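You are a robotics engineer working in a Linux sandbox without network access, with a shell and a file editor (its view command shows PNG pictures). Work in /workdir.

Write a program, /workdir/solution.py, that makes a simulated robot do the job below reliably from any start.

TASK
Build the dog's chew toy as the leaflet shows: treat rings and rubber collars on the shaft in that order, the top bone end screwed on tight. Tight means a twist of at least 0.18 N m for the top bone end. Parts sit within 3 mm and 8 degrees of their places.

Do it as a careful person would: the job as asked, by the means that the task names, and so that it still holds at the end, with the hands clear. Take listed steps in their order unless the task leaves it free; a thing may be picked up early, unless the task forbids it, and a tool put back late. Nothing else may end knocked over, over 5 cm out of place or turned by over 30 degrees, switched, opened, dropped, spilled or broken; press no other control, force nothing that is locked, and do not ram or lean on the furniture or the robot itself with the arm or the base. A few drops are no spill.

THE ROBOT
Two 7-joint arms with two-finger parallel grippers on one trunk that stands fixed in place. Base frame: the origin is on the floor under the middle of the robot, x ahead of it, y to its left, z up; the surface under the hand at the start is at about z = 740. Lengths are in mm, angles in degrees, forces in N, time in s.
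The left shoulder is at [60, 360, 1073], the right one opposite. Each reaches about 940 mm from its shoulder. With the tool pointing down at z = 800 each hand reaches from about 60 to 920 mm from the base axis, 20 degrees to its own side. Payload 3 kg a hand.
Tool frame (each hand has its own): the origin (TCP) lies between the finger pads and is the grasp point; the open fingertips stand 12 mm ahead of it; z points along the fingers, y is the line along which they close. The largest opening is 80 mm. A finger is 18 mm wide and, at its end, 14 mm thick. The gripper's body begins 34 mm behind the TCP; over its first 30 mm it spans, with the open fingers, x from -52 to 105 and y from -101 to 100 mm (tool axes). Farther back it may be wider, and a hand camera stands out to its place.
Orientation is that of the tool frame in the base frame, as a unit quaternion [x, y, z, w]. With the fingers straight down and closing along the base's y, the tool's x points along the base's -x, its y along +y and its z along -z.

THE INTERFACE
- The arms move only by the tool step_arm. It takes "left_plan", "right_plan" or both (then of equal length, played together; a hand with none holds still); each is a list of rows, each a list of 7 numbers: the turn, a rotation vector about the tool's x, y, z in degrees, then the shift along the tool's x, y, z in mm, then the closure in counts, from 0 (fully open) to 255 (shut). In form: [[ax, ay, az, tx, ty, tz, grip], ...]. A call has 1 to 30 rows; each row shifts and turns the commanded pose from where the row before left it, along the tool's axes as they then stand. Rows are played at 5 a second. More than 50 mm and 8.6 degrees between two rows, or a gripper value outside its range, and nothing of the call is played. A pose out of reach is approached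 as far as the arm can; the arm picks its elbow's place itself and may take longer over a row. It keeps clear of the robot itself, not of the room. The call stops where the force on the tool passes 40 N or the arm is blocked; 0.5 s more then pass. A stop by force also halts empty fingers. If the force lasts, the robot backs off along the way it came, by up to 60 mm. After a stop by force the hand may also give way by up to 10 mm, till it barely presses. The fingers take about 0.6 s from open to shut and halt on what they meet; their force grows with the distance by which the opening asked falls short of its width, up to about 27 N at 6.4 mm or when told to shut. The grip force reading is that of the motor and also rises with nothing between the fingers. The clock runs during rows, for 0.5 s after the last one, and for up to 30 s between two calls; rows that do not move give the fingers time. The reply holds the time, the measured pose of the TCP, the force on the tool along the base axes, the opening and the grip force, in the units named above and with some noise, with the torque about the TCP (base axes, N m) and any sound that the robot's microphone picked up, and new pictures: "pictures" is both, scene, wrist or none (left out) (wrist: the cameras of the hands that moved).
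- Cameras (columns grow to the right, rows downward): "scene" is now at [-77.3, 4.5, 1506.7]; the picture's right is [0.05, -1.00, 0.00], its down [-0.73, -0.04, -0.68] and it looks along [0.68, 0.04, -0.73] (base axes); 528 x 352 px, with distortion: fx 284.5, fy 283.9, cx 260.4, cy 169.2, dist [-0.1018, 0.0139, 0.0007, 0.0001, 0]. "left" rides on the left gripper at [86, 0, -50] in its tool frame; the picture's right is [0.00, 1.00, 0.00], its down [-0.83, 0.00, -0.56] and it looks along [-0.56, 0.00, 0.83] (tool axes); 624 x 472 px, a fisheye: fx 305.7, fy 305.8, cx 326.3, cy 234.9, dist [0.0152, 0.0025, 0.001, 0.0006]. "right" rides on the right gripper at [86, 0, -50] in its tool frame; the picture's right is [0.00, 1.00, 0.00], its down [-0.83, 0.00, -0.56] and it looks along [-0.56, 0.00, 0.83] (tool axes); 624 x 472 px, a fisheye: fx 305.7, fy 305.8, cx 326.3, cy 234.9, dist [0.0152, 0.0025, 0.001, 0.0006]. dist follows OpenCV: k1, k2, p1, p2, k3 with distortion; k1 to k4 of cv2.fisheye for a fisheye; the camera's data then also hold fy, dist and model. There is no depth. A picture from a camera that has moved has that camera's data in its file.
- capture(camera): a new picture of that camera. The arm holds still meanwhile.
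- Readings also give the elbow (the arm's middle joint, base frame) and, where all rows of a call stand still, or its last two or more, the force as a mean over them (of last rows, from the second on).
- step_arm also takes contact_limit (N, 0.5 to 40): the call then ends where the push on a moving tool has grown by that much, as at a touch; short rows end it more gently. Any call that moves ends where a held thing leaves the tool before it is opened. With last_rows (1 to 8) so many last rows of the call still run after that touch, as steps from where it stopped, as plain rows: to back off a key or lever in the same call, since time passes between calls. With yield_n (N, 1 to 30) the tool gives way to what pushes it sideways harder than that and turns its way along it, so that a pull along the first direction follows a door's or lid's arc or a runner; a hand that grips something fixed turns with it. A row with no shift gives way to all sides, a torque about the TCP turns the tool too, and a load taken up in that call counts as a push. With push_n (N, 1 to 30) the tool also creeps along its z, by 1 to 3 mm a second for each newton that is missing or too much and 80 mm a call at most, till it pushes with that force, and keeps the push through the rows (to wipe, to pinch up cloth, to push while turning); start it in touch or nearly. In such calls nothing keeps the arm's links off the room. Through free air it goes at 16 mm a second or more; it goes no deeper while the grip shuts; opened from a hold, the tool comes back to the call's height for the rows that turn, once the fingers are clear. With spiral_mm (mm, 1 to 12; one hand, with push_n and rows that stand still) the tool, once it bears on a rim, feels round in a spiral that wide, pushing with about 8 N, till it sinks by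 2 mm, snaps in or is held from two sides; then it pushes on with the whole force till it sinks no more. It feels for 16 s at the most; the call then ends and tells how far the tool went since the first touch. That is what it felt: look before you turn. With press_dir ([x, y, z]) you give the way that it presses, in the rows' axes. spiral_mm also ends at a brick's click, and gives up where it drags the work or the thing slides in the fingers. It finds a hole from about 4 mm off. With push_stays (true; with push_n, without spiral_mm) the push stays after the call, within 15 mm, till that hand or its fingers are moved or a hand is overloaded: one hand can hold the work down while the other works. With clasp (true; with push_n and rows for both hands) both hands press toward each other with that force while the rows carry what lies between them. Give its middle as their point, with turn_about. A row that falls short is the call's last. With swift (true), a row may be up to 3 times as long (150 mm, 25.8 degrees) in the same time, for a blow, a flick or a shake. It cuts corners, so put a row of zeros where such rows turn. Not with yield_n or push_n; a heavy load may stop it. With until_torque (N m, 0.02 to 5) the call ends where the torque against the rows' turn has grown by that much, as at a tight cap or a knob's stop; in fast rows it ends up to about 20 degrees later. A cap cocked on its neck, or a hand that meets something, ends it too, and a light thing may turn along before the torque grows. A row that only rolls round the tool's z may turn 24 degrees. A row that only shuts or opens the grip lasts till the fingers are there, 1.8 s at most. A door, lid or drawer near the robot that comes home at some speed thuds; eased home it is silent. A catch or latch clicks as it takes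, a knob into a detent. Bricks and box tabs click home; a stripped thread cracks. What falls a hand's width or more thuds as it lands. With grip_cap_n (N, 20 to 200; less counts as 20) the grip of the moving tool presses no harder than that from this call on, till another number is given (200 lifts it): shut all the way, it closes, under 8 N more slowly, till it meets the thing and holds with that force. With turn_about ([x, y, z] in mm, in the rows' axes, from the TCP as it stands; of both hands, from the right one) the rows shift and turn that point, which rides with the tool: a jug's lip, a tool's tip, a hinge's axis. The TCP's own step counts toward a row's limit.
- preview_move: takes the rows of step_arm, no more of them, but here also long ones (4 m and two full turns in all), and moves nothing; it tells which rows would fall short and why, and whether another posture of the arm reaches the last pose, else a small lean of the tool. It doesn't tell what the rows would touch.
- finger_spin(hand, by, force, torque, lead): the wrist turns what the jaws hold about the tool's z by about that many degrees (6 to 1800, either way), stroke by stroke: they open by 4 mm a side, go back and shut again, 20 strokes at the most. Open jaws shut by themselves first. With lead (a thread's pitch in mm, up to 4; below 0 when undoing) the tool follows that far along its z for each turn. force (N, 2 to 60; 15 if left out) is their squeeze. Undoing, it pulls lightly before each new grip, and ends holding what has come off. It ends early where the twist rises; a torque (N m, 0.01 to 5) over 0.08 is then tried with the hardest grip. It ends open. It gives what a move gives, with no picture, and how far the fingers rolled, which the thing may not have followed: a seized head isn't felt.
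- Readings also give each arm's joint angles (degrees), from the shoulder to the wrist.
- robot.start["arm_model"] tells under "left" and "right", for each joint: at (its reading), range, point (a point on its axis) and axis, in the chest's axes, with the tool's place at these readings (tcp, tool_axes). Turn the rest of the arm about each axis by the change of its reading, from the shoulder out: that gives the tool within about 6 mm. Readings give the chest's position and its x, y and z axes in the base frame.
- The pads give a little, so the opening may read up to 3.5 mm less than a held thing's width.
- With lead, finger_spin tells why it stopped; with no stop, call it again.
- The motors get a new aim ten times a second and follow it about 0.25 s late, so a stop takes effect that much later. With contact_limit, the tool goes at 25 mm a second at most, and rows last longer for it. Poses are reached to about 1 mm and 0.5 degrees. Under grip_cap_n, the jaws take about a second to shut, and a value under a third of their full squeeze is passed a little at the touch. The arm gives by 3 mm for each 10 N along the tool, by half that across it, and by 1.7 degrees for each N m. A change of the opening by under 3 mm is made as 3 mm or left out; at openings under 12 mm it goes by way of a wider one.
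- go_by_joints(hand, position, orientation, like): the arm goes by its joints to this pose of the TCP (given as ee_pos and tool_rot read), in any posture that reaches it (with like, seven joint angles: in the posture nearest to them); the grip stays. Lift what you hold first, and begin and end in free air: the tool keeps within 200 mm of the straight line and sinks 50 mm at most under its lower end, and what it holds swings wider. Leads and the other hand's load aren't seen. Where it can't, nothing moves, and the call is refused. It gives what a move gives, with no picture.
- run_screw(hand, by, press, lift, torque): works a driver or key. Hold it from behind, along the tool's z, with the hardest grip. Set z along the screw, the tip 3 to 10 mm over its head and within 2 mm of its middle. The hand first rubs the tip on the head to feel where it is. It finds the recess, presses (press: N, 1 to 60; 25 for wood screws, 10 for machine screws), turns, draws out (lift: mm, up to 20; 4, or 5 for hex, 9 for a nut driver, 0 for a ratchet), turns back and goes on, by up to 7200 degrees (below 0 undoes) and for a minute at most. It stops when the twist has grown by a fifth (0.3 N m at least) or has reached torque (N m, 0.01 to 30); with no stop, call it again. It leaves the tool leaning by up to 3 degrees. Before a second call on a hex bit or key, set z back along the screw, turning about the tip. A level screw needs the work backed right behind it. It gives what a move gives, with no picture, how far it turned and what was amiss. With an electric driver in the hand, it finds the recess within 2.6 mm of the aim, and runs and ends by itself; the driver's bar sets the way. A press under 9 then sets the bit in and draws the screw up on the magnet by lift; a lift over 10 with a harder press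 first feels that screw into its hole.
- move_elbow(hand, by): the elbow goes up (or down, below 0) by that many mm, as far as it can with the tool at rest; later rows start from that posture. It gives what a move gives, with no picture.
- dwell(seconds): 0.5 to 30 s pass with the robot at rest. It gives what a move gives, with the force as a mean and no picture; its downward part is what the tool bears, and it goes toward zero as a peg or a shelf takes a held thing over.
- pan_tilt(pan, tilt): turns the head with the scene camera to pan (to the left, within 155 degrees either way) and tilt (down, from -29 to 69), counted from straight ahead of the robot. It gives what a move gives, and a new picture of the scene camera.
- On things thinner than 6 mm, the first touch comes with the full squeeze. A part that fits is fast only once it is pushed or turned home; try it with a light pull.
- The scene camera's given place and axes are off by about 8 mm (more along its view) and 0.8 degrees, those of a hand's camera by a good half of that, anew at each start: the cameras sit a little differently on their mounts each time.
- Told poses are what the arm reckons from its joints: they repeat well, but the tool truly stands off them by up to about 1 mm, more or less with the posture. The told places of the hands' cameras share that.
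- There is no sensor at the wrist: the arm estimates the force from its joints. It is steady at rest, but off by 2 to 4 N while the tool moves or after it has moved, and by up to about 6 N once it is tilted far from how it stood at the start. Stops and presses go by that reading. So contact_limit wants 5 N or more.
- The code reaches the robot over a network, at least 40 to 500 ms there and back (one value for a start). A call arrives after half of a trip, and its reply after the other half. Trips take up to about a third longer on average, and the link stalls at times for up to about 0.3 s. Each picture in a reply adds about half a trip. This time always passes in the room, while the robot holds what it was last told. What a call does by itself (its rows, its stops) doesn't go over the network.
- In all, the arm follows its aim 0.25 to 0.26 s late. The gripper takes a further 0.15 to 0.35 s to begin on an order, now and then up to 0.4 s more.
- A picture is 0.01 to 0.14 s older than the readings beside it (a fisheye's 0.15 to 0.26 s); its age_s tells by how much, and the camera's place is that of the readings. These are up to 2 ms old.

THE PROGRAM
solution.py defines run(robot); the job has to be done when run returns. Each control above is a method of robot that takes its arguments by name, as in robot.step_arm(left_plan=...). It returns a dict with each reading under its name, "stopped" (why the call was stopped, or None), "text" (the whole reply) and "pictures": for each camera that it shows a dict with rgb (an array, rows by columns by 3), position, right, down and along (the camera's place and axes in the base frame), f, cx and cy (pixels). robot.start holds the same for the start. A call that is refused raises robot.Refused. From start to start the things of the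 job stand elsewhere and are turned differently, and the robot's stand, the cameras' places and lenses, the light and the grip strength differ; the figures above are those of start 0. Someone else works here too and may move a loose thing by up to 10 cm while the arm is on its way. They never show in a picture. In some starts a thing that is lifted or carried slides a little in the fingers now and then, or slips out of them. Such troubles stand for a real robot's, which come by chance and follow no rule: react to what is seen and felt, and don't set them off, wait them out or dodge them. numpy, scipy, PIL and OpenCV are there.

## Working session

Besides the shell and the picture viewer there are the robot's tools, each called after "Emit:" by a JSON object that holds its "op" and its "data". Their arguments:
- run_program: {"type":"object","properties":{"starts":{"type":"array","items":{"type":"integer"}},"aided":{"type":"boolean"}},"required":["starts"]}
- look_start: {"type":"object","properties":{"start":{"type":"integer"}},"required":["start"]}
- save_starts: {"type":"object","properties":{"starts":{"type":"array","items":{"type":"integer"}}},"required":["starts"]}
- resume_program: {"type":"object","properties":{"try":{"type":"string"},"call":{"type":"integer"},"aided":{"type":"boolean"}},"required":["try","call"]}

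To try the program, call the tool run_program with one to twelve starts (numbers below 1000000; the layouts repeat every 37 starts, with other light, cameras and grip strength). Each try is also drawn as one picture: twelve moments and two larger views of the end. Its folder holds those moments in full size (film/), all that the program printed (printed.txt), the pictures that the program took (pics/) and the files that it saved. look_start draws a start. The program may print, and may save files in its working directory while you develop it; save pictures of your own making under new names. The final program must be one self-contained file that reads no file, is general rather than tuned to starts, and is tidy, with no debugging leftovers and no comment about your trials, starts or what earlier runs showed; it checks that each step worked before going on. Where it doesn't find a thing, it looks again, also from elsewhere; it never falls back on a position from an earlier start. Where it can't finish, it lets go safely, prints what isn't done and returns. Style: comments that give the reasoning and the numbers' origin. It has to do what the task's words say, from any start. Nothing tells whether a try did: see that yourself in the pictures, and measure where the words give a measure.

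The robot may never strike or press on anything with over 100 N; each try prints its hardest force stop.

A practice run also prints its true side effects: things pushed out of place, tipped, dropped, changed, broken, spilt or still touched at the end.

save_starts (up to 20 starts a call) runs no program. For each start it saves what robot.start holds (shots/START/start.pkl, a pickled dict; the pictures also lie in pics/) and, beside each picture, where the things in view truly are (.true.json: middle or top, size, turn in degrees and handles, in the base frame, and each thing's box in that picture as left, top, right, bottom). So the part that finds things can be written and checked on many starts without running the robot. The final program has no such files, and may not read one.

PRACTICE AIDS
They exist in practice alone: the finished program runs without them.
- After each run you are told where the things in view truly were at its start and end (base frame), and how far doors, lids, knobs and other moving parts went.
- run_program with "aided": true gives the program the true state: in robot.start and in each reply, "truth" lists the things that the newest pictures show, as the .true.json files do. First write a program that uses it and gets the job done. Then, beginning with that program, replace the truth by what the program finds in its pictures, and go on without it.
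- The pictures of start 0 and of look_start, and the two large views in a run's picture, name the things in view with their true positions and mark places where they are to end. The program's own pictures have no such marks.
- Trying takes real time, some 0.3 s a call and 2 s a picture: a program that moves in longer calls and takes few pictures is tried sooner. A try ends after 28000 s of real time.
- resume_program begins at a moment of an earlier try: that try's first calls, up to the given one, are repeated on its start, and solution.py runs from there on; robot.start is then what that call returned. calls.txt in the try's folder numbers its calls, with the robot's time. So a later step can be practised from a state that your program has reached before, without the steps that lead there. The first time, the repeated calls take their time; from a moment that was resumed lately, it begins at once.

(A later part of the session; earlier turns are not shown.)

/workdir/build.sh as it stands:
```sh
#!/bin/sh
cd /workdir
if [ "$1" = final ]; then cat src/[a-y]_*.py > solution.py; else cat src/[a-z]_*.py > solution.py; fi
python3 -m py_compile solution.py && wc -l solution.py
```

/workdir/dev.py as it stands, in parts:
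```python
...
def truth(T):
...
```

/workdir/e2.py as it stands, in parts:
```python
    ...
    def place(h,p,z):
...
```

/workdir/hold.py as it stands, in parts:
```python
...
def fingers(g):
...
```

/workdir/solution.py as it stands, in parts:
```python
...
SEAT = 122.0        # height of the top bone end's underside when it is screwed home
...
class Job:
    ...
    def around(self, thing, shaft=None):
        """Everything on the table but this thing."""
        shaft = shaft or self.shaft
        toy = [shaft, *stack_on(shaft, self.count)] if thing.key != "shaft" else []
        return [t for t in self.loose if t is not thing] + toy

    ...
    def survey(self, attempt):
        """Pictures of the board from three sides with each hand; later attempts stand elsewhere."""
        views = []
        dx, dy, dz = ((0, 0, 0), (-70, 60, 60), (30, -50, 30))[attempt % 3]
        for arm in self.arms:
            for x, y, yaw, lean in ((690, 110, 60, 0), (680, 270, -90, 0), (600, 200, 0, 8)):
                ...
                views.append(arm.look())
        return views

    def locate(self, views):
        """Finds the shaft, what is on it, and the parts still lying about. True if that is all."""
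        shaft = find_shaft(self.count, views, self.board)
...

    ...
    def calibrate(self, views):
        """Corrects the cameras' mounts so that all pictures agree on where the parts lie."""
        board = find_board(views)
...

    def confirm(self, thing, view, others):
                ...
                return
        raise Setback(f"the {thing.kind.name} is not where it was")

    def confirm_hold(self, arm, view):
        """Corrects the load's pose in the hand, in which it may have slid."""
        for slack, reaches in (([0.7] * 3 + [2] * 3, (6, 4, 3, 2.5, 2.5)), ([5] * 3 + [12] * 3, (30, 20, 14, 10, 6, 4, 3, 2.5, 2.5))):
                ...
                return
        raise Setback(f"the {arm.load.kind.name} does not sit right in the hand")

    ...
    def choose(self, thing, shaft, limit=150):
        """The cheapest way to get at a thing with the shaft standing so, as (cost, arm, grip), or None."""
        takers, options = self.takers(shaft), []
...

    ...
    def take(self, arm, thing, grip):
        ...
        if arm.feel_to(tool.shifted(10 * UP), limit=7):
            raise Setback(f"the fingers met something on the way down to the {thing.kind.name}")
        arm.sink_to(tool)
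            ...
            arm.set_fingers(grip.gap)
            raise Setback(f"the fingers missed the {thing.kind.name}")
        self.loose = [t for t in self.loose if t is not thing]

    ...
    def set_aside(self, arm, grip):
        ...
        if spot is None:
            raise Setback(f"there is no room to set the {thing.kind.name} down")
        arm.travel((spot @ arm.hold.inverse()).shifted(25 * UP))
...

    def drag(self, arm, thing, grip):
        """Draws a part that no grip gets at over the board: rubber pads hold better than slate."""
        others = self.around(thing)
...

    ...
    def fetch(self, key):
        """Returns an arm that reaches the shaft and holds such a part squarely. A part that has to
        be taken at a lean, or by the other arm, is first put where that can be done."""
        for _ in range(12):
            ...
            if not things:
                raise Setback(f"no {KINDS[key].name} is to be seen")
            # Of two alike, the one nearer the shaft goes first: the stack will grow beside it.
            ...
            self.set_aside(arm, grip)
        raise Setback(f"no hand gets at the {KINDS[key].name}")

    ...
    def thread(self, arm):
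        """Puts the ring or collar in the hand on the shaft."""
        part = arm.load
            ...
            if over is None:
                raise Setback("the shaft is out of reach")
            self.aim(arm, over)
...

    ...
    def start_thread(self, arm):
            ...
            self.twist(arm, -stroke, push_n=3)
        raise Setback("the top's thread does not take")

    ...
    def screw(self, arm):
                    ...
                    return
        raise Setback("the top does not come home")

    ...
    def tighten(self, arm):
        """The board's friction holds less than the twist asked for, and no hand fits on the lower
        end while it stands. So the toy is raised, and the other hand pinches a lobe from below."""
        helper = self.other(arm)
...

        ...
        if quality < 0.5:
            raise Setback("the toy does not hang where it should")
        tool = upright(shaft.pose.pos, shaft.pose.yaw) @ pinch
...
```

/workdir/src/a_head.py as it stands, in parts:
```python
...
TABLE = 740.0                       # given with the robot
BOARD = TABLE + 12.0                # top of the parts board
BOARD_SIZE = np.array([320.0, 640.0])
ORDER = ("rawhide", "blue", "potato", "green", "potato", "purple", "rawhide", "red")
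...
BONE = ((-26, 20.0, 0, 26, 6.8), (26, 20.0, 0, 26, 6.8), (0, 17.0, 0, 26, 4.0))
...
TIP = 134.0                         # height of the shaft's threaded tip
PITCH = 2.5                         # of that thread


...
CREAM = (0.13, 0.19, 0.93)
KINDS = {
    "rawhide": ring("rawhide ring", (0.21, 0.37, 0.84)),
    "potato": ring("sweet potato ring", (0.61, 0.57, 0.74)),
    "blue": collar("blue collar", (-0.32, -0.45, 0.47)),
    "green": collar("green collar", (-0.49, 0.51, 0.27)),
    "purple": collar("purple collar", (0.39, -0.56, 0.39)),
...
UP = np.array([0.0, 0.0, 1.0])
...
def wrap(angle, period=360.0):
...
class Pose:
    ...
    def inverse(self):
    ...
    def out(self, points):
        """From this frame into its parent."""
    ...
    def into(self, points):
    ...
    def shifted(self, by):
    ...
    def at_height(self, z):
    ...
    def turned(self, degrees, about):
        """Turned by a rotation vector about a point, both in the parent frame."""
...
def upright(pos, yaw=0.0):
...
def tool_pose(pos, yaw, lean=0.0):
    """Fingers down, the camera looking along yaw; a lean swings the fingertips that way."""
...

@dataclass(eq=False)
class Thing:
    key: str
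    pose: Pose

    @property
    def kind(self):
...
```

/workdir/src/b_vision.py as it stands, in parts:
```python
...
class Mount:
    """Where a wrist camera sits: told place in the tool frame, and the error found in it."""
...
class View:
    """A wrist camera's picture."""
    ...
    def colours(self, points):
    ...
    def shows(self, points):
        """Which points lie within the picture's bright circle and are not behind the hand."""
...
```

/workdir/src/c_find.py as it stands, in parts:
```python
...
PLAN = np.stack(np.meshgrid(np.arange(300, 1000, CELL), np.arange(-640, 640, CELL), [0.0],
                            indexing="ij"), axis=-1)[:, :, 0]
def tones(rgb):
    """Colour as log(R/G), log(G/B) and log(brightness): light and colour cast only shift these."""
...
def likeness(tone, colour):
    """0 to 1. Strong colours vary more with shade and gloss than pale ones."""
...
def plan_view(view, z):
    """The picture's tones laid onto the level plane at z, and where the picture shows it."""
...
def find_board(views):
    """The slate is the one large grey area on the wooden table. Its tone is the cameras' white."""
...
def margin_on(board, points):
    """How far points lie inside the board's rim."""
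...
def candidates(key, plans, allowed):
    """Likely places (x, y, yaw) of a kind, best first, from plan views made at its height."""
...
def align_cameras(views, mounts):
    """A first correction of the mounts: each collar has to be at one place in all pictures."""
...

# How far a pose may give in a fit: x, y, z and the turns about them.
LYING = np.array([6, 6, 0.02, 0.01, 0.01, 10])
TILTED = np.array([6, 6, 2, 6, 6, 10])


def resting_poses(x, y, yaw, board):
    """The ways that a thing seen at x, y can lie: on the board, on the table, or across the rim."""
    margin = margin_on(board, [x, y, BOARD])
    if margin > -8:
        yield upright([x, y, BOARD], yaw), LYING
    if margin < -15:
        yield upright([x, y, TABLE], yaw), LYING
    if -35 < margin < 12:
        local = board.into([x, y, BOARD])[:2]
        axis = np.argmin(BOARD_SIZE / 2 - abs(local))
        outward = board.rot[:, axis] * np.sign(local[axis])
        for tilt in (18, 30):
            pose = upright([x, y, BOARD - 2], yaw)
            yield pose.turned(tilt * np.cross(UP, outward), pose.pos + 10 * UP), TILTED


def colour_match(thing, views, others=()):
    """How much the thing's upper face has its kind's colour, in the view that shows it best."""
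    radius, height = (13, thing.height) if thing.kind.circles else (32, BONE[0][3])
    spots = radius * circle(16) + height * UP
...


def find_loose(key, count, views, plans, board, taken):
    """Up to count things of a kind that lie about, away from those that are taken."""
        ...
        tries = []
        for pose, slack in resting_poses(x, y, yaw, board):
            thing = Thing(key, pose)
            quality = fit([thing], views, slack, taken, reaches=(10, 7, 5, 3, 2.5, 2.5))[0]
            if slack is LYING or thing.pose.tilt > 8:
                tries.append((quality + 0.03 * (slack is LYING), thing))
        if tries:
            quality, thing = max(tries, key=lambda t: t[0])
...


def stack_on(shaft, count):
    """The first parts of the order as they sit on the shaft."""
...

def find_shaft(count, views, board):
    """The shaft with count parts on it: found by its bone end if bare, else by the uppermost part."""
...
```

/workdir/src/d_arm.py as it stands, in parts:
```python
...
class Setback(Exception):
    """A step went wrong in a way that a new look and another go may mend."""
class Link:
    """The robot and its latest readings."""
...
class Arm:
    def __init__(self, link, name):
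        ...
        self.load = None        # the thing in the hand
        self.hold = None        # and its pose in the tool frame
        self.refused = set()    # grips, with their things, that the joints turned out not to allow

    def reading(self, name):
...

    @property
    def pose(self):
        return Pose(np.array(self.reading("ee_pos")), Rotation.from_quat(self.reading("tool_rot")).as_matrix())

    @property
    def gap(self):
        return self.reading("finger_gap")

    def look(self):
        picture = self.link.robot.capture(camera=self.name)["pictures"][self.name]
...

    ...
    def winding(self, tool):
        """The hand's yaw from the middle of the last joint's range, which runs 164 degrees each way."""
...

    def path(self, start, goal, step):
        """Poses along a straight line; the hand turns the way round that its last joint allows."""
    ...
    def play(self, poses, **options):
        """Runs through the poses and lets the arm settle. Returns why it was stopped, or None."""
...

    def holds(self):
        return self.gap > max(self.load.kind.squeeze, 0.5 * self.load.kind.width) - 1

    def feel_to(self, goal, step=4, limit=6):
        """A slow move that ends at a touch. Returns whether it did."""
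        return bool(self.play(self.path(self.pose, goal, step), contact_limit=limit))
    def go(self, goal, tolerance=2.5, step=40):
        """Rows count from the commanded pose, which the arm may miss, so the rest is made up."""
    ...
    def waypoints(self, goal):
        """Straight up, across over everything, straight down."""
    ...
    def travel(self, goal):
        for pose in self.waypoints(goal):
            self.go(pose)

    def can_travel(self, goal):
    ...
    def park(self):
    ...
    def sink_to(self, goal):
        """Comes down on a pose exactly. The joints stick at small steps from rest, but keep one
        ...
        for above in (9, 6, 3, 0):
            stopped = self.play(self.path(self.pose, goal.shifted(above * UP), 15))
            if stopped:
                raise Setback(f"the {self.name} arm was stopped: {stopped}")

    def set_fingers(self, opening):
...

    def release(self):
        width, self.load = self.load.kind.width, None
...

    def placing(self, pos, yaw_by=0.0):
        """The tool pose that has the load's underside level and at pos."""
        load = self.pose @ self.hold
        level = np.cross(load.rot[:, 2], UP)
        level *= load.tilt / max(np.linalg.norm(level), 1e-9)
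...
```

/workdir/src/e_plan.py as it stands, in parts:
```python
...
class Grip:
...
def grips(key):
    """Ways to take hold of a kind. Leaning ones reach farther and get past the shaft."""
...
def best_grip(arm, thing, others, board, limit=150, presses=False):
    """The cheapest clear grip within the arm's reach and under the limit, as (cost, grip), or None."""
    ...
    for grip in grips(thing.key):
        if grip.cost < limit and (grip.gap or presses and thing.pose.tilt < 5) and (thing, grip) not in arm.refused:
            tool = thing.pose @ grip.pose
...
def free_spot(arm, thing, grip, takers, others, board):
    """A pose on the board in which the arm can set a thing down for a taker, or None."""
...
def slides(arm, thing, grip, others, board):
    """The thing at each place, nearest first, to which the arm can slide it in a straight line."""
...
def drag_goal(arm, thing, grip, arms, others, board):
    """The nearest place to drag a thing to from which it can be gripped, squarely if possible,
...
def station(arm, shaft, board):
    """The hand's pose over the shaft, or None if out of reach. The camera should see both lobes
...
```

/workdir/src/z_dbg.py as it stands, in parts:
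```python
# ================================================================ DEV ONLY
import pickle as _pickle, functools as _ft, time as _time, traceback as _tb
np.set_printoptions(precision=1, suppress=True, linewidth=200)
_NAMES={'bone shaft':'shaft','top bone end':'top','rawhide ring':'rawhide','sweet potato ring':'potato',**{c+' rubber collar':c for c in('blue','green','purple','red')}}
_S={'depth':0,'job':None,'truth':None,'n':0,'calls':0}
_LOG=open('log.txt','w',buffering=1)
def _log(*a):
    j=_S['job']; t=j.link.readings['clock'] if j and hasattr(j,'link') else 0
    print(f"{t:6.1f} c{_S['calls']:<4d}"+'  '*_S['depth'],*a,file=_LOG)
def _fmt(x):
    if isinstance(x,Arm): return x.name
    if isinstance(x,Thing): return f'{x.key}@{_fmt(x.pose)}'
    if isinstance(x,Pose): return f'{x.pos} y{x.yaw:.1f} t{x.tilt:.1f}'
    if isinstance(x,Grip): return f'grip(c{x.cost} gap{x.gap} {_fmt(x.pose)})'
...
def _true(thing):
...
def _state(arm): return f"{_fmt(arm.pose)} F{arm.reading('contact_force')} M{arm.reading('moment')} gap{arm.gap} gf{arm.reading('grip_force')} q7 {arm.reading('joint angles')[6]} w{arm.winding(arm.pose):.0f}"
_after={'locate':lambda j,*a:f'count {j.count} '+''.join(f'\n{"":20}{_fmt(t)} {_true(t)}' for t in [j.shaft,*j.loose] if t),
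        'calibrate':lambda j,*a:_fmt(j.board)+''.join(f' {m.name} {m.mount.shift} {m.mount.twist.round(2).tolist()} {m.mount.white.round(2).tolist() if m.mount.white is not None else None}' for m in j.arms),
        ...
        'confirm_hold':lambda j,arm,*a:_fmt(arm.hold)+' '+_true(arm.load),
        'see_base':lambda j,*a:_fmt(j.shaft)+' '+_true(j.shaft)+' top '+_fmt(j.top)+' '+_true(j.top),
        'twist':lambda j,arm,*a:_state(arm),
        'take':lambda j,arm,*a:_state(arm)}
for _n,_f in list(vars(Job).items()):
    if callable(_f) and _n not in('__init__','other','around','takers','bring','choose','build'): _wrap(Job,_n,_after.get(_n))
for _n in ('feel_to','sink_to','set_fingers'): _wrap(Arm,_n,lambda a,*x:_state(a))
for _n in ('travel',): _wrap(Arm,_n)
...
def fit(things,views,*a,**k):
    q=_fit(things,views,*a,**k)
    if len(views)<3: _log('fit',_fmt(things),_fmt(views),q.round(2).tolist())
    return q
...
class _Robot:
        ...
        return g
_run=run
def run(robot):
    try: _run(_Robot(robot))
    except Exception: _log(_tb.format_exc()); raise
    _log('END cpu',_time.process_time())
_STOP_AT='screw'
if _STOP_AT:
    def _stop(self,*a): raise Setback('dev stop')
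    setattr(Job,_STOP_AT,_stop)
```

```bash
cd /workdir; mkdir -p old; cp -r src old/src1; python3 - <<'EOF'
p='src/d_arm.py'; s=open(p).read()
s=s.replace('''    def holds(self):
        return self.gap > max(self.load.kind.squeeze, 0.5 * self.load.kind.width) - 1
''','''    def holds(self):
        """Empty jaws either shut or, at a collar's opening, read no force; a collar gives 2 N or more."""
        width = self.load.kind.width
        return 0.5 * width < self.gap < width + 8 and self.reading("grip_force") > 1
''')
s=s.replace('''    def path(self, start, goal, step):''','''    def wound(self, tool, least):
        """The pose as it is or half a turn on, so that its winding is within 180 degrees over least."""
        return tool if 0 <= self.winding(tool) - least < 180 else tool.turned(180 * UP, tool.pos)

    def path(self, start, goal, step):''')
s=s.replace('''        for pose in self.waypoints(goal):
            self.go(pose)
''','''        for pose in self.waypoints(goal):
            self.go(pose, step=25 if self.load else 40)
''')
s=s.replace('''            stopped = self.play(self.path(self.pose, goal.shifted(above * UP), 15))
            if stopped:
                raise Setback(f"the {self.name} arm was stopped: {stopped}")
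''','''            stage = goal.shifted(above * UP)
            if self.play(self.path(self.pose, stage, 15)) or above < 9 and self.pose.pos[2] > stage.pos[2] + 2.5:
                raise Setback(f"something is in the way of the {self.name} hand")
''')
s=s.replace('''    def release(self):''','''    def grasp(self, kind):
        """After a long run the jaws may come to rest deep in rubber, so they close on it from near by."""
        for _ in range(3):
            if kind.squeeze:
                self.set_fingers(kind.width + 3)
            self.set_fingers(kind.squeeze)
            if self.gap > kind.squeeze - 0.5:
                return

    def release(self):''')
s=s.replace('''    def placing(self, pos, yaw_by=0.0):
        """The tool pose that has the load's underside level and at pos."""
        load = self.pose @ self.hold
''','''    @property
    def carried(self):
        """The load's pose."""
        return self.pose @ self.hold

    def placing(self, pos, yaw_by=0.0):
        """The tool pose that has the load's underside level and at pos."""
        load = self.carried
''')
s+='''
    def twist(self, degrees, **options):
        """Turns the hand clockwise, seen from above, about the load's axis."""
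        start, axis = self.pose, self.carried.pos
        count = int(degrees / 8) + 1
        stopped = self.play([start.turned(-degrees * k / count * UP, axis) for k in range(1, count + 1)], **options)
        if stopped:
            raise Setback(f"the {self.name} hand was stopped in turning: {stopped}")

    def set_down(self, z):
        """Lowers the load till it is borne, with its underside at about z, and lets go."""
        thing, tool = self.load, self.pose.shifted((z - self.carried.pos[2]) * UP)
        if self.pose.pos[2] < tool.pos[2] + 6 or not self.feel_to(tool.shifted(4 * UP)):
            self.feel_to(tool.shifted(-1.5 * UP), step=1.2, limit=5)
        thing.pose = upright([*self.carried.pos[:2], z], self.carried.yaw)
        self.release()
        self.go(self.pose.shifted(45 * UP), step=20)
'''
open(p,'w').write(s)

p='src/a_head.py'; s=open(p).read()
s=s.replace('''PITCH = 2.5                         # of that thread
''','''SEAT = 122.0                        # and of the shoulder on which the top bone end comes home
''')
s=s.replace('''@dataclass(eq=False)
class Thing:
    key: str
    pose: Pose
''','''@dataclass(eq=False)
class Thing:
    key: str
    pose: Pose
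    flat: bool = True               # lies flat on the board or the table
''')
open(p,'w').write(s)

p='src/c_find.py'; s=open(p).read()
a=s.index('# How far a pose may give'); b=s.index('def colour_match')
s=s[:a]+'''# How far a pose may give in a fit: x, y, z and the turns about them.
LYING = np.array([6, 6, 0.02, 0.01, 0.01, 10])
TILTED = np.array([6, 6, 2, 6, 6, 10])
COARSE = (10, 7, 5, 3, 2.5, 2.5)    # px searched for edges, round by round


def resting_poses(x, y, yaw, board):
    """The ways that a thing seen at x, y can lie, and whether flat: on the board, on the table,
    or across the rim."""
    margin = margin_on(board, [x, y, BOARD])
    if margin > -8:
        yield upright([x, y, BOARD], yaw), True
    if margin < -15:
        yield upright([x, y, TABLE], yaw), True
    if -35 < margin < 12:
        local = board.into([x, y, BOARD])[:2]
        axis = np.argmin(BOARD_SIZE / 2 - abs(local))
        outward = board.rot[:, axis] * np.sign(local[axis])
        for tilt in (18, 30):
            pose = upright([x, y, BOARD - 2], yaw)
            yield pose.turned(tilt * np.cross(UP, outward), pose.pos + 10 * UP), False


'''+s[b:]
s=s.replace('''        for pose, slack in resting_poses(x, y, yaw, board):
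            thing = Thing(key, pose)
            quality = fit([thing], views, slack, taken, reaches=(10, 7, 5, 3, 2.5, 2.5))[0]
            if slack is LYING or thing.pose.tilt > 8:
                tries.append((quality + 0.03 * (slack is LYING), thing))
''','''        for pose, flat in resting_poses(x, y, yaw, board):
            thing = Thing(key, pose, flat)
            quality = fit([thing], views, LYING if flat else TILTED, taken, COARSE)[0]
            if flat or thing.pose.tilt > 8:
                tries.append((quality + 0.03 * flat, thing))
''')
a=s.index('def find_shaft')
s=s[:a]+'''def plan_views(views, z):
    return [(tone - view.mount.white, seen) for view in views for tone, seen in [plan_view(view, z)]]


def shaft_places(count, views, board):
    """Where the shaft may stand, as (x, y, yaws): under the uppermost of count parts on it, under
    the part that comes next, or where a bone end lies."""
    parts = stack_on(Thing("shaft", upright([0, 0, BOARD])), count + 1)
    marks = [(part.key, part.pose.pos[2] + part.height) for part in parts[count - 1:]] if count else []
    if count == len(ORDER):
        marks.append(("top", BOARD + SEAT + 20))
    for key, z in [*marks, ("shaft", BOARD + 13)]:
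        for x, y, yaw, _ in candidates(key, plan_views(views, z), margin_on(board, PLAN) > -120)[:3]:
            yield x, y, [yaw] if key == "shaft" else range(0, 180, 20)


def shaft_at(pose, count, views):
    """Fits the shaft with count parts on it near a pose. Returns it with a quality, in which the
    stem or the uppermost part counts as much as the bone end, which the loose top resembles."""
    shaft = Thing("shaft", pose)
    for reaches in (COARSE[:3], COARSE[3:]):
        quality = fit([shaft], views, LYING, stack_on(shaft, count), reaches)[0]
    if count:
        mark = stack_on(shaft, count)[-1]
        upper = fit([mark], views, LYING / 6, [shaft], COARSE[3:])[0] * (colour_match(mark, views) > 0.1)
    else:
        stem = shaft.pose.out(np.arange(60, TIP, 10)[:, None] * UP)
        cream = [likeness(tones(view.colours(stem)) - view.mount.white, CREAM)[view.shows(stem)] for view in views]
        upper = min(1.0, 2 * np.mean([*np.concatenate(cream), 0]))
    return min(quality, (quality + upper) / 2), shaft


def find_shaft(count, views, board, last):
    """The upright shaft, or None. It is tried first where it was last seen."""
    best, found = shaft_at(last.pose, count, views) if last else (0, None)
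    for x, y, yaws in shaft_places(count, views, board):
        if best > 0.7:
            break
        floor = BOARD if margin_on(board, [x, y, BOARD]) > -5 else TABLE
        for yaw in yaws:
            quality, shaft = shaft_at(upright([x, y, floor], yaw), count, views)
            if quality > best:
                best, found = quality, shaft
    return found if best > 0.45 else None


def find_on_shaft(shaft, count, views):
    """The part that follows count others, if it is on the shaft: on its seat, or caught higher up."""
    below = stack_on(shaft, count)
    seat = BONE[0][3] + sum(part.height for part in below)
    key = (*ORDER, "top")[count]
    best, found = 0.5, None
    for z in np.arange(seat, TIP + 3, 4):
        for yaw in range(0, 180, 15) if key == "top" else (0,):
            part = Thing(key, shaft.pose @ upright(z * UP, yaw), flat=False)
            quality = fit([part], views, [1, 1, 1.5, 1, 1, 8], [shaft, *below], (5, 3, 2.5))[0]
            off_axis = np.hypot(*shaft.pose.into(part.pose.pos)[:2])
            if quality > best and off_axis < 4 and colour_match(part, views, [shaft]) > 0.15:
                best, found = quality, part
        if found and is_seated(found, shaft, count):
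            break
    return found


def is_seated(part, shaft, count):
    """Whether the part lies on the count others, within the 3 mm and 8 degrees that are allowed."""
    seat = BONE[0][3] + sum(other.height for other in stack_on(shaft, count))
    return np.linalg.norm(shaft.pose.into(part.pose.pos) - seat * UP) < 3 and part.pose.tilt < 8
'''
open(p,'w').write(s)
p='src/e_plan.py'; s=open(p).read()
s=s.replace("(grip.gap or presses and thing.pose.tilt < 5)","(grip.gap or presses and thing.flat)")
open(p,'w').write(s)
EOF
cat > src/f_job.py <<'EOF'


# ---------------------------------------------------------------- the job

EASY = 72               # a grip that costs more is cramped enough to move the toy out of its way
NUDGES = (0, 0, 1.3, -1.3, 2.4, -2.4)   # further goes at the tip, along the line of sight, where aim is worst
STARTING_ANGLE = 31.0   # the top is tight this far past four turns, so the two ends then line up
# Twists as read. The reading is off by up to 0.2 N m, so the least leaves the 0.18 that is asked for.
TWIST_AIM, TWIST_LEAST = 0.7, 0.42
PATIENCE = 6            # setbacks in a row after which the job is given up


class Job:
    def __init__(self, robot):
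        self.link = Link(robot)
        self.arms = [Arm(self.link, name) for name in ("right", "left")]
        self.board = self.shaft = None
        self.place = None       # where the shaft stood at first
        self.loose = []
        self.count = 0          # rings and collars on their seats
        self.top = None         # the top bone end, once it is on the shaft
        self.tight = False
        self.done = False

    @property
    def stack(self):
        return stack_on(self.shaft, self.count)

    def other(self, arm):
        return self.arms[arm is self.arms[0]]

    def around(self, thing, shaft=None):
        """Everything on the table but this thing."""
        shaft = shaft or self.shaft
        toy = [shaft, *stack_on(shaft, self.count)] if thing.key != "shaft" else []
        return [t for t in self.loose if t is not thing] + toy

    def takers(self, shaft=None):
        """The arms that can work over the shaft."""
        return [arm for arm in self.arms if station(arm, shaft or self.shaft, self.board)]

    def bring(self, arm, pose):
        self.other(arm).park()
        arm.travel(pose)

    # ------------------------------------------------------------ looking

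    def survey(self, attempt):
        """Pictures of the board from three sides with each hand; later attempts stand elsewhere."""
        views = []
        dx, dy, dz = ((0, 0, 0), (-70, 60, 60), (30, -50, 30))[attempt]
        for arm in self.arms:
            for x, y, yaw, lean in ((690, 110, 60, 0), (680, 270, -90, 0), (600, 200, 0, 8)):
                self.bring(arm, tool_pose([x + dx, (y + dy) * arm.side, 1005 + dz], yaw * arm.side, lean))
                views.append(arm.look())
        return views

    def locate(self, views):
        """Finds the shaft, what is on it, and the parts still lying about. True if that is all."""
        shaft = find_shaft(self.count, views, self.board, self.shaft)
        if not shaft:
            return False
        self.shaft, self.loose = shaft, []
        held = [arm.load.key for arm in self.arms if arm.load]
        part = find_on_shaft(shaft, self.count, views)
        while self.count < len(ORDER) and part and is_seated(part, shaft, self.count):
            self.count += 1
            part = find_on_shaft(shaft, self.count, views)
        if self.count == len(ORDER):
            self.top = part
        elif part:
            self.loose.append(part)
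        wanted = [*ORDER, "top"][self.count + bool(part):]
        plans = plan_views(views, BOARD + 12)
        complete = True
        for key in dict.fromkeys(wanted):
            number = wanted.count(key) - held.count(key)
            found = find_loose(key, number, views, plans, self.board, [shaft, *self.stack, *self.loose])
            self.loose += found
            complete &= len(found) == number
        return complete

    def look_around(self):
        last = self.shaft
        for attempt in range(3):
            views = self.survey(attempt)
            if self.board is None:
                self.calibrate(views)
            if self.board is not None and self.locate(views):
                return
        if self.shaft is last:
            raise Setback("the shaft is not to be seen standing on its board")

    def calibrate(self, views):
        """Corrects the cameras' mounts so that all pictures agree on where the parts lie."""
        board = find_board(views)
        if board is None:
            return
        mounts = [arm.mount for arm in self.arms]
        align_cameras(views, mounts)
        self.board = find_board(views) or board
        self.locate(views)
        things = [t for t in (self.shaft, *self.loose) if t and t.flat]
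        if things:
            fit(things, views, LYING, self.loose, (4, 3, 2.5, 2.5, 2.5), mounts)

    def confirm(self, thing, view, others):
        """Corrects a thing's pose from close by. Returns how far it was off."""
        for reaches in ((6, 4, 3, 2.5, 2.5), (24, 16, *COARSE)):
            seen = Thing(thing.key, thing.pose)
            if fit([seen], [view], LYING if thing.flat else TILTED / 3, others, reaches)[0] > 0.55:
                off, thing.pose = np.linalg.norm(seen.pose.pos - thing.pose.pos), seen.pose
                return off
        raise Setback(f"the {thing.kind.name} is not where it was")

    def confirm_hold(self, arm, view):
        """Corrects the load's pose in the hand, in which it may have slid."""
        tries = []
        for slack, reaches in (([0.7] * 3 + [2] * 3, (6, 4, 3, 2.5, 2.5)), ([5] * 3 + [12] * 3, (30, 20, 14, *COARSE))):
            seen = Thing(arm.load.key, arm.carried)
            tries.append((fit([seen], [view], slack, (), reaches)[0], seen.pose))
        # The close search is the more exact; the wide one counts where it is clearly better.
        quality, pose = tries[int(tries[1][0] > tries[0][0] + 0.08)]
        if quality < 0.4:
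            arm.hold_known = False
            raise Setback(f"the {arm.load.kind.name} does not sit right in the hand")
        arm.load.pose, arm.hold = pose, view.tool.inverse() @ pose

    # ------------------------------------------------------------ picking up and setting down

    def choose(self, thing, shaft, limit=150):
        """The cheapest way to get at a thing with the shaft standing so, as (cost, arm, grip), or None."""
        takers, options = self.takers(shaft), []
        for arm in self.arms if takers else ():
            found = best_grip(arm, thing, self.around(thing, shaft), self.board, limit, presses=True)
            if found:
                cost, grip = found
                handover = arm not in takers and not grip.cost
                options.append((cost + 30 * handover + 0.002 * abs(thing.pose.pos[1] - arm.shoulder[1]), arm, grip))
        return min(options, key=lambda option: option[0], default=None)

    def approach(self, arm, thing, grip):
        """Goes over a thing and has two close looks at it, which have to agree, as someone may be
        moving it. False if the arm cannot take this grip."""
        self.other(arm).park()
        if not arm.can_travel(thing.pose @ grip.pose):
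            arm.refused.add((thing, grip))
            return False
        arm.opening = grip.gap or 50
        others = self.around(thing) + self.stack
        arm.travel((thing.pose @ grip.pose).shifted(70 * UP))
        self.confirm(thing, arm.look(), others)
        arm.go((thing.pose @ grip.pose).shifted(30 * UP))
        if self.confirm(thing, arm.look(), others) > 4:
            raise Setback(f"the {thing.kind.name} has moved")
        return True

    def take(self, arm, thing, grip):
        tool = thing.pose @ grip.pose
        if arm.feel_to(tool.shifted(10 * UP), limit=7):
            raise Setback(f"the fingers met something on the way down to the {thing.kind.name}")
        arm.sink_to(tool)
        arm.grasp(thing.kind)
        # The jaws bring the thing to their middle, and turn a bone end square to them.
        hold = arm.pose.inverse() @ thing.pose
        middle = hold.out((thing.height - 5) * UP)
        if thing.key == "top":
            hold = hold.turned(-wrap(hold.yaw, 180) * UP, middle)
        arm.load, arm.hold, arm.hold_known = thing, hold.shifted([0, -middle[1], 0]), True
        if not arm.holds() or arm.gap > thing.kind.width + 3:
            arm.release()
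            raise Setback(f"the fingers missed the {thing.kind.name}")
        self.loose = [t for t in self.loose if t is not thing]

    def set_aside(self, arm):
        """Lays the load on the board, where an arm that reaches the shaft can take it squarely."""
        thing = arm.load
        grip = Grip(arm.hold.inverse(), thing.kind.width + 16, 0)
        spot = free_spot(arm, thing, grip, self.takers() or self.arms, self.around(thing), self.board)
        if spot is None:
            raise Setback(f"there is no room to set the {thing.kind.name} down")
        self.bring(arm, (spot @ grip.pose).shifted(25 * UP))
        arm.set_down(BOARD)
        thing.flat = True
        self.loose.append(thing)

    def drag(self, arm, thing, grip):
        """Draws a part that no grip gets at over the board: rubber pads hold better than slate."""
        goal = drag_goal(arm, thing, grip, self.arms, self.around(thing), self.board)
        if goal is None:
            arm.refused.add((thing, grip))
            return
        tool = thing.pose @ grip.pose
        arm.set_fingers(0)
        arm.go(tool.shifted(8 * UP))
        arm.feel_to(tool.shifted(-2 * UP), step=1.2, limit=5)
        start = arm.pose
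        arm.play(arm.path(start, start.shifted(goal.pose.pos - thing.pose.pos), 6), push_n=5,
                 press_dir=(-UP @ start.rot).tolist())
        thing.pose = thing.pose.shifted((arm.pose.pos - start.pos) * [1, 1, 0])
        arm.go(arm.pose.shifted(45 * UP))

    def carry_toy(self, arm, goal, height):
        """Moves the toy slowly and just clear of the board, so that it stays upright if it slips.
        The load's underside is this high over the toy's."""
        lift = (height + 5) * UP
        arm.go(arm.placing(arm.carried.at_height(BOARD).pos + lift), tolerance=1.5, step=5)
        arm.go(arm.placing(goal.pos + lift, goal.yaw - self.shaft.pose.yaw), tolerance=1.5, step=8)
        self.shaft.pose = goal

    def move_toy(self, thing, cost):
        """Takes the shaft by its tip to where it is not in the way of a thing that now costs this
        much to get at. False if that is no help."""
        others = [t for t in self.loose if t is not thing]
        unhindered = [best_grip(arm, thing, others, self.board, presses=True) for arm in self.arms]
        limit = max(min((found[0] for found in unhindered if found), default=cost) + 8, 45)
        if limit > cost - 8:
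            return False
        for arm in sorted(self.arms, key=lambda arm: abs(arm.shoulder[1] - self.shaft.pose.pos[1])):
            found = best_grip(arm, self.shaft, self.loose, self.board)
            goal = found and next((moved for moved in slides(arm, self.shaft, found[1], self.loose, self.board)
                                   if self.choose(thing, moved, limit)), None)
            if goal and self.approach(arm, self.shaft, found[1]):
                self.take(arm, self.shaft, found[1])
                self.carry_toy(arm, goal.pose.at_height(BOARD), 0)
                arm.set_down(BOARD)
                return True
        return False

    def fetch(self, key):
        """Returns an arm that reaches the shaft and holds such a part squarely. A part that has to
        be taken at a lean, or by the other arm, is first put where that can be done."""
        for _ in range(12):
            for arm in self.arms:
                if arm.load:
                    if arm.load.key == key and arm.hold_known and arm.hold.tilt < 8 and arm in self.takers():
                        return arm
                    self.set_aside(arm)
            things = [t for t in self.loose if t.key == key]
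            if not things:
                raise Setback(f"no {KINDS[key].name} is to be seen")
            # Of two alike, the one nearer the shaft goes first: the stack will grow beside it.
            thing = min(things, key=lambda t: np.hypot(*(t.pose.pos - self.shaft.pose.pos)[:2]))
            cost, arm, grip = self.choose(thing, self.shaft) or (np.inf, None, None)
            if cost > EASY and self.move_toy(thing, cost):
                continue
            if not arm:
                break
            if self.approach(arm, thing, grip):
                (self.take if grip.gap else self.drag)(arm, thing, grip)
        raise Setback(f"no hand gets at the {KINDS[key].name}")

    # ------------------------------------------------------------ rings and collars

    def over_shaft(self, arm):
        over = station(arm, self.shaft, self.board)
        if over is None:
            raise Setback("the shaft is out of reach")
        return over

    def aim(self, arm, over, nudge):
        """Looks at the load and the shaft in one picture, so that the camera's errors cancel.
        Returns the point on the tip to aim for."""
        self.bring(arm, over)
        view = arm.look()
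        self.confirm_hold(arm, view)
        self.confirm(self.shaft, view, [*self.stack, arm.load])
        return self.shaft.pose.out(TIP * UP) + nudge * over.rot[:, 0]

    def thread(self, arm):
        """Puts the ring or collar in the hand on the shaft."""
        name = arm.load.kind.name
        for nudge in NUDGES:
            over = self.over_shaft(arm)
            tip = self.aim(arm, over, nudge)
            arm.sink_to(arm.placing(tip + 4 * UP))
            if not arm.feel_to(arm.placing(tip - 5 * UP), step=1.5, limit=5):
                break
        else:
            raise Setback(f"the {name} does not go over the tip")
        # Down to its seat, or till the palm, 34 mm behind the TCP, is 5 mm from the tip.
        grown = stack_on(self.shaft, self.count + 1)
        low = arm.placing(grown[-1].pose.pos + 2 * UP)
        arm.feel_to(low.at_height(max(low.pos[2], tip[2] - 29)), step=3, limit=6)
        arm.release()
        arm.go(arm.pose.at_height(over.pos[2]), step=20)
        view = arm.look()
        self.confirm(self.shaft, view, grown)
        part = find_on_shaft(self.shaft, self.count, [view])
        if not (part and is_seated(part, self.shaft, self.count)):
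            raise Setback(f"the {name} is not on its seat")
        self.count += 1
        print(f"the {name} is on the shaft")

    # ------------------------------------------------------------ the top bone end

    @property
    def top_height(self):
        return self.top.pose.pos[2] - self.shaft.pose.pos[2]

    def start_thread(self, arm, nudge):
        """Sets the top on the tip and turns it as far as the wrist goes."""
        # From 65 mm higher the camera sees the tip past the near lobe.
        over = tool_pose(self.over_shaft(arm).pos + 65 * UP, self.shaft.pose.yaw + STARTING_ANGLE)
        tip = self.aim(arm, arm.wound(over, -35), nudge)
        yaw_by = wrap(self.shaft.pose.yaw + STARTING_ANGLE - arm.carried.yaw, 180)
        arm.sink_to(arm.placing(tip + 4 * UP, yaw_by))
        arm.feel_to(arm.placing(tip - 4 * UP), step=1.2, limit=5)
        self.top = arm.load
        self.top.pose = arm.carried
        arm.play([arm.pose] * 3, push_n=6)
        arm.twist(arm.winding(arm.pose) + 140, push_n=6)

    def base_under_top(self, view, z):
        """The shaft under the top with its underside at z, however it is turned, and the fit's quality."""
        tries = []
        for yaw in self.shaft.pose.yaw - np.arange(0, 180, 15):
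            shaft = Thing("shaft", upright([*self.top.pose.pos[:2], z], yaw))
            others = [*stack_on(shaft, self.count), self.top]
            tries.append((fit([shaft], [view], LYING / [4, 4, 1, 1, 1, 1], others, (8, 5, 3, 2.5))[0], shaft))
            if tries[-1][0] > 0.8:
                break
        return max(tries, key=lambda t: t[0])

    def is_fast(self, arm):
        """A light pull on the top: if its thread has taken, the toy comes up and is set down again."""
        rest, floor = arm.carried.pos[2], self.shaft.pose.pos[2]
        arm.go(arm.pose.shifted(15 * UP), tolerance=1.5, step=8)
        self.top.pose = arm.carried
        view = arm.look()
        if self.base_under_top(view, floor)[0] > self.base_under_top(view, floor + arm.carried.pos[2] - rest)[0]:
            self.top = None
            return False
        arm.set_down(rest)
        return True

    def see_toy(self, arm):
        """Looks at the top on the shaft from the hand just over it."""
        view = arm.look()
        if fit([self.top], [view], [3, 3, 1, 0.5, 0.5, 8], self.stack, (16, *COARSE))[0] < 0.5:
            raise Setback("the top is not where it was")
        quality, shaft = self.base_under_top(view, self.shaft.pose.pos[2])
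        if quality < 0.5:
            raise Setback("the lower bone end does not stand under the top")
        self.shaft = shaft

    def grip_top(self, arm):
        """Takes the top on the shaft by its waist, with the wrist wound back."""
        top, grip = self.top, grips("top")[0]
        arm.opening = 60
        over = arm.wound(upright(top.pose.pos, top.pose.yaw) @ grip.pose, -35).shifted(42 * UP)
        self.bring(arm, over)
        self.see_toy(arm)
        top.pose = upright(top.pose.pos, over.yaw + wrap(top.pose.yaw - over.yaw, 180))
        self.take(arm, top, grip)

    def screw(self, arm):
        """Stroke by stroke, pressing lightly, till the top is home and takes the shaft along."""
        self.grip_top(arm)
        for _ in range(16):
            # Half a turn of the lower end would not show, so the last strokes are shorter.
            near, yaw = self.top_height < SEAT + 2.5, self.shaft.pose.yaw
            arm.twist(min(130 if near else 180, arm.winding(arm.pose) + 145), push_n=6)
            self.top.pose = arm.carried
            arm.release()
            self.grip_top(arm)
            if abs(wrap(self.shaft.pose.yaw - yaw, 180)) > 15 and self.top_height < SEAT + 2:
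                return
        raise Setback("the top does not come home")

    def tighten(self, arm):
        """The board's friction holds less than the twist asked for, and no hand fits on the lower
        end while it stands. So the toy is raised, and the other hand pinches a lobe from aside."""
        helper = self.other(arm)
        spot = upright([self.board.pos[0] - 60, 0, BOARD], -90 * helper.side)     # both arms reach it
        hand = tool_pose(spot.pos, arm.pose.yaw + spot.yaw - self.shaft.pose.yaw)
        self.carry_toy(arm, upright(spot.pos, spot.yaw + arm.wound(hand, -60).yaw - hand.yaw), SEAT)

        # Leaning by 60 degrees the helper's palm clears the rings; its camera then hangs 57 mm low.
        pinch, raised = tool_pose([-28, 0, 13], 0, 60), spot.shifted(61 * UP)
        helper.opening = 62
        helper.travel(raised @ pinch @ upright([0, 0, -70]))
        arm.go(arm.placing(raised.out(SEAT * UP)), step=15)
        self.top.pose = arm.carried
        shaft = Thing("shaft", raised)
        others = [*stack_on(shaft, self.count), self.top]
        if fit([shaft], [helper.look(), arm.look()], [5, 5, 3, 2, 2, 8], others, (20, 14, *COARSE))[0] < 0.5:
            raise Setback("the toy does not hang where it should")
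        tool = shaft.pose @ pinch
        helper.go(tool @ upright([0, 0, -40]))
        helper.feel_to(tool, step=5, limit=7)
        helper.set_fingers(0)
        if abs(helper.gap - 39) > 4:
            raise Setback("the fingers missed the lower bone end")

        # The first 20 degrees or so only take up the play in the two grips.
        twists = [0.0, 0.0]
        while len(twists) < 18 and np.mean(twists[-2:]) < TWIST_AIM:
            arm.twist(3)
            twists.append(arm.reading("moment")[2])
        self.tight = np.mean(sorted(twists)[-3:]) > TWIST_LEAST
        print(f"the top was turned with up to {max(twists):.2f} N m")
        self.withdraw(helper)

    def withdraw(self, helper):
        """Opens the pinching hand and draws it back along its fingers."""
        helper.set_fingers(62)
        helper.go(helper.pose @ upright([0, 0, -70]), step=20)

    def screw_on(self):
        if self.top:
            arm = next(iter(self.takers()), None)
            if arm is None:
                raise Setback("the toy is out of reach")
            self.grip_top(arm)
        else:
            arm = self.fetch("top")
        nudges = list(NUDGES)
        while not (self.top and self.is_fast(arm)):
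            if not nudges:
                raise Setback("the top's thread does not take")
            self.start_thread(arm, nudges.pop(0))
        self.screw(arm)
        self.tighten(arm)
        self.put_back(arm)

    def put_back(self, arm):
        """Stands the toy where the shaft stood at first, and sees that it stays so."""
        arm.go(arm.placing(self.shaft.pose.out((SEAT + 5) * UP)), tolerance=1.5, step=15)
        self.other(arm).park()
        arm.set_down(BOARD + SEAT)
        self.see_toy(arm)
        self.grip_top(arm)
        hand = tool_pose(self.place.pos, arm.pose.yaw + self.place.yaw - self.shaft.pose.yaw)
        yaw_by = arm.wound(hand, np.clip(arm.winding(arm.pose) - 90, -140, -40)).yaw - hand.yaw
        if arm.reaches(tool_pose(self.place.out((SEAT + 65) * UP), hand.yaw + yaw_by)):
            self.carry_toy(arm, upright(self.place.pos, self.place.yaw + yaw_by), SEAT)
        arm.set_down(BOARD + SEAT)
        self.see_toy(arm)

    # ------------------------------------------------------------ all of it

    def stand_back(self):
        """After a setback: the pinching hand withdraws, and a hand that has the toy stands it down."""
        for arm in self.arms:
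            if arm.pose.tilt > 50:
                self.withdraw(arm)
        for arm in self.arms:
            if arm.load and arm.load is self.shaft:
                arm.set_down(BOARD)
            elif arm.load and arm.load is self.top:
                arm.set_down(min(arm.carried.pos[2], self.shaft.pose.pos[2] + SEAT))

    def step(self):
        if self.count < len(ORDER):
            self.thread(self.fetch(ORDER[self.count]))
        elif not (self.top and self.tight):
            self.screw_on()
        else:
            self.done = is_seated(self.top, self.shaft, self.count)
            self.tight = self.done

    def build(self):
        setbacks, sure = 0, False
        while not self.done and setbacks < PATIENCE:
            try:
                if not sure:
                    self.stand_back()
                    self.look_around()
                    self.place = self.place or self.shaft.pose.at_height(BOARD)
                    sure = True
                count = self.count
                self.step()
                setbacks = 0 if self.count > count else setbacks + (not self.tight)
            except (Setback, self.link.robot.Refused) as setback:
                print(setback)
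                setbacks, sure = setbacks + 1, False

    def leave(self):
        """Puts down whatever is still held and takes the hands away."""
        for arm in self.arms:
            for action in (self.stand_back, lambda: arm.load and self.set_aside(arm), arm.park):
                try:
                    action()
                except (Setback, self.link.robot.Refused) as setback:
                    print(setback)

    def report(self):
        if self.done:
            return "done: the chew toy is built and its top is tight"
        left = [f"put the {KINDS[key].name} on" for key in ORDER[self.count:]]
        left += ["stand the toy upright" if self.tight else "screw the top bone end on tight"]
        return "not done: " + ", ".join(left)


def run(robot):
    job = Job(robot)
    job.build()
    job.leave()
    print(job.report())
EOF
python3 - <<'EOF'
p='/workdir/src/d_arm.py'; s=open(p).read()
s=s.replace('''        self.hold = None        # and its pose in the tool frame
''','''        self.hold = None        # and its pose in the tool frame
        self.hold_known = True  # false once it has slid too far to be made out
''')
open(p,'w').write(s)
p='/workdir/src/z_dbg.py'; s=open(p).read()
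s=s.replace("""        'see_base':lambda j,*a:_fmt(j.shaft)+' '+_true(j.shaft)+' top '+_fmt(j.top)+' '+_true(j.top),
        'twist':lambda j,arm,*a:_state(arm),
""","""        'see_toy':lambda j,*a:_fmt(j.shaft)+' '+_true(j.shaft)+' top '+_fmt(j.top)+' '+_true(j.top)+f' rel {wrap(j.top.pose.yaw-j.shaft.pose.yaw,180):.0f}',
""")
s=s.replace("'bring','choose','build')","'bring','choose','build','step','over_shaft','report')")
s=s.replace("for _n in ('feel_to','sink_to','set_fingers')","for _n in ('feel_to','sink_to','set_fingers','twist','set_down')")
s=s.replace("for t in [j.shaft,*j.loose] if t)","for t in [j.shaft,j.top,*j.loose] if t)")
s=s.replace("    if len(views)<3: _log('fit'","    if len(views)<3 and (q.max()>0.4 or _sys._getframe(1).f_code.co_name not in('base_under_top','find_on_shaft')): _log('fit'")
s=s.replace("import pickle as _pickle,","import sys as _sys, resource as _res, pickle as _pickle,")
s=s.replace("_log('END cpu',_time.process_time())","_log('END cpu',_time.process_time(),'MB',_res.getrusage(0).ru_maxrss//1024)")
s=s.replace("_STOP_AT='screw'","_STOP_AT=None")
s=s.replace("def _stop(self,*a): raise Setback('dev stop')","def _stop(self,*a): raise _Stop()")
s=s.replace("_run=run\n","_run=run\nclass _Stop(Exception): pass\n").replace("    except Exception: _log(","    except _Stop: print('dev stop')\n    except Exception: _log(")
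open(p,'w').write(s)
p='/workdir/dev.py'; s=open(p).read()
s+='''
import pickle
def loadviews(run,nums):
    mounts={}; out=[]
    for n in nums:
        d=pickle.load(open(f'{run}/v{n:03d}.pkl','rb')); pic=d['pic']; pic['rgb']=cv2.imread(f'{run}/v{n:03d}.png')[...,::-1].copy()
        if d['arm'] not in mounts:
            late=[pickle.load(open(f,'rb')) for f in sorted(glob.glob(run+'/v*.pkl'))]
            m=Mount(None); vars(m).update([l for l in late if l['arm']==d['arm']][-1]['mount']); mounts[d['arm']]=m
        v=View(pic,Pose(*d['tool']),d['gap'],mounts[d['arm']]); v.truth=d['truth']; v.n=n; out.append(v)
    return out
'''
open(p,'w').write(s)
EOF
./build.sh; cat > t6.py <<'EOF'
from dev import *
import time
for run,nums,count in (('runs/018_start3',range(1,7),0),('runs/018_start3',range(17,23),3),('runs/018_start1',range(25,31),5),('runs/018_start4',range(14,20),2)):
    V=loadviews(run,nums); board=find_board(V); t0=time.time()
    sh=find_shaft(count,V,board,None); t1=time.time()
    q=shaft_at(sh.pose,count,V)[0]
    p=find_on_shaft(sh,count,V); t2=time.time()
    p2=find_on_shaft(sh,count-1,V) if count else None
    print(run,sh.pose.pos,sh.pose.yaw,q,'%.1f %.1f'%(t1-t0,t2-t1),p,p2 and (p2.pose.pos,is_seated(p2,sh,count-1)))
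    top=[t for v in V for t in truth(v.truth) if t.key=='top'][0]
    print('   top as shaft',shaft_at(top.pose,count,V)[0])
EOF
python3 t6.py
```

```text
1549 solution.py
runs/018_start3 [634.95  30.24 751.99] 89.90012911926 0.925490338596039 2.7 1.0 None None
   top as shaft 0.4690534779257014
runs/018_start3 [634.94  30.28 751.98] 89.98776158324455 0.864481567183685 3.7 0.8 None (array([634.89,  30.49, 801.82]), np.True_)
   top as shaft 0.28692863004427427
runs/018_start1 [ 726.54 -245.68  752.  ] 79.59088404129051 0.8070315351727878 3.6 0.6 None (array([ 727.  , -245.17,  826.51]), np.True_)
   top as shaft 0.3718961505173417
runs/018_start4 [637.18 113.98 752.01] -176.44373195372862 0.8095889143700148 3.4 0.9 None (array([637.24, 114.34, 787.48]), np.True_)
   top as shaft 0.24727775314567485
```

```bash
cd /workdir; sed -i 's|return min(quality, (quality + upper) / 2), shaft|return min(quality, 0.3 * quality + 0.7 * upper), shaft|' src/c_find.py; ./build.sh
```

```text
1549 solution.py
```

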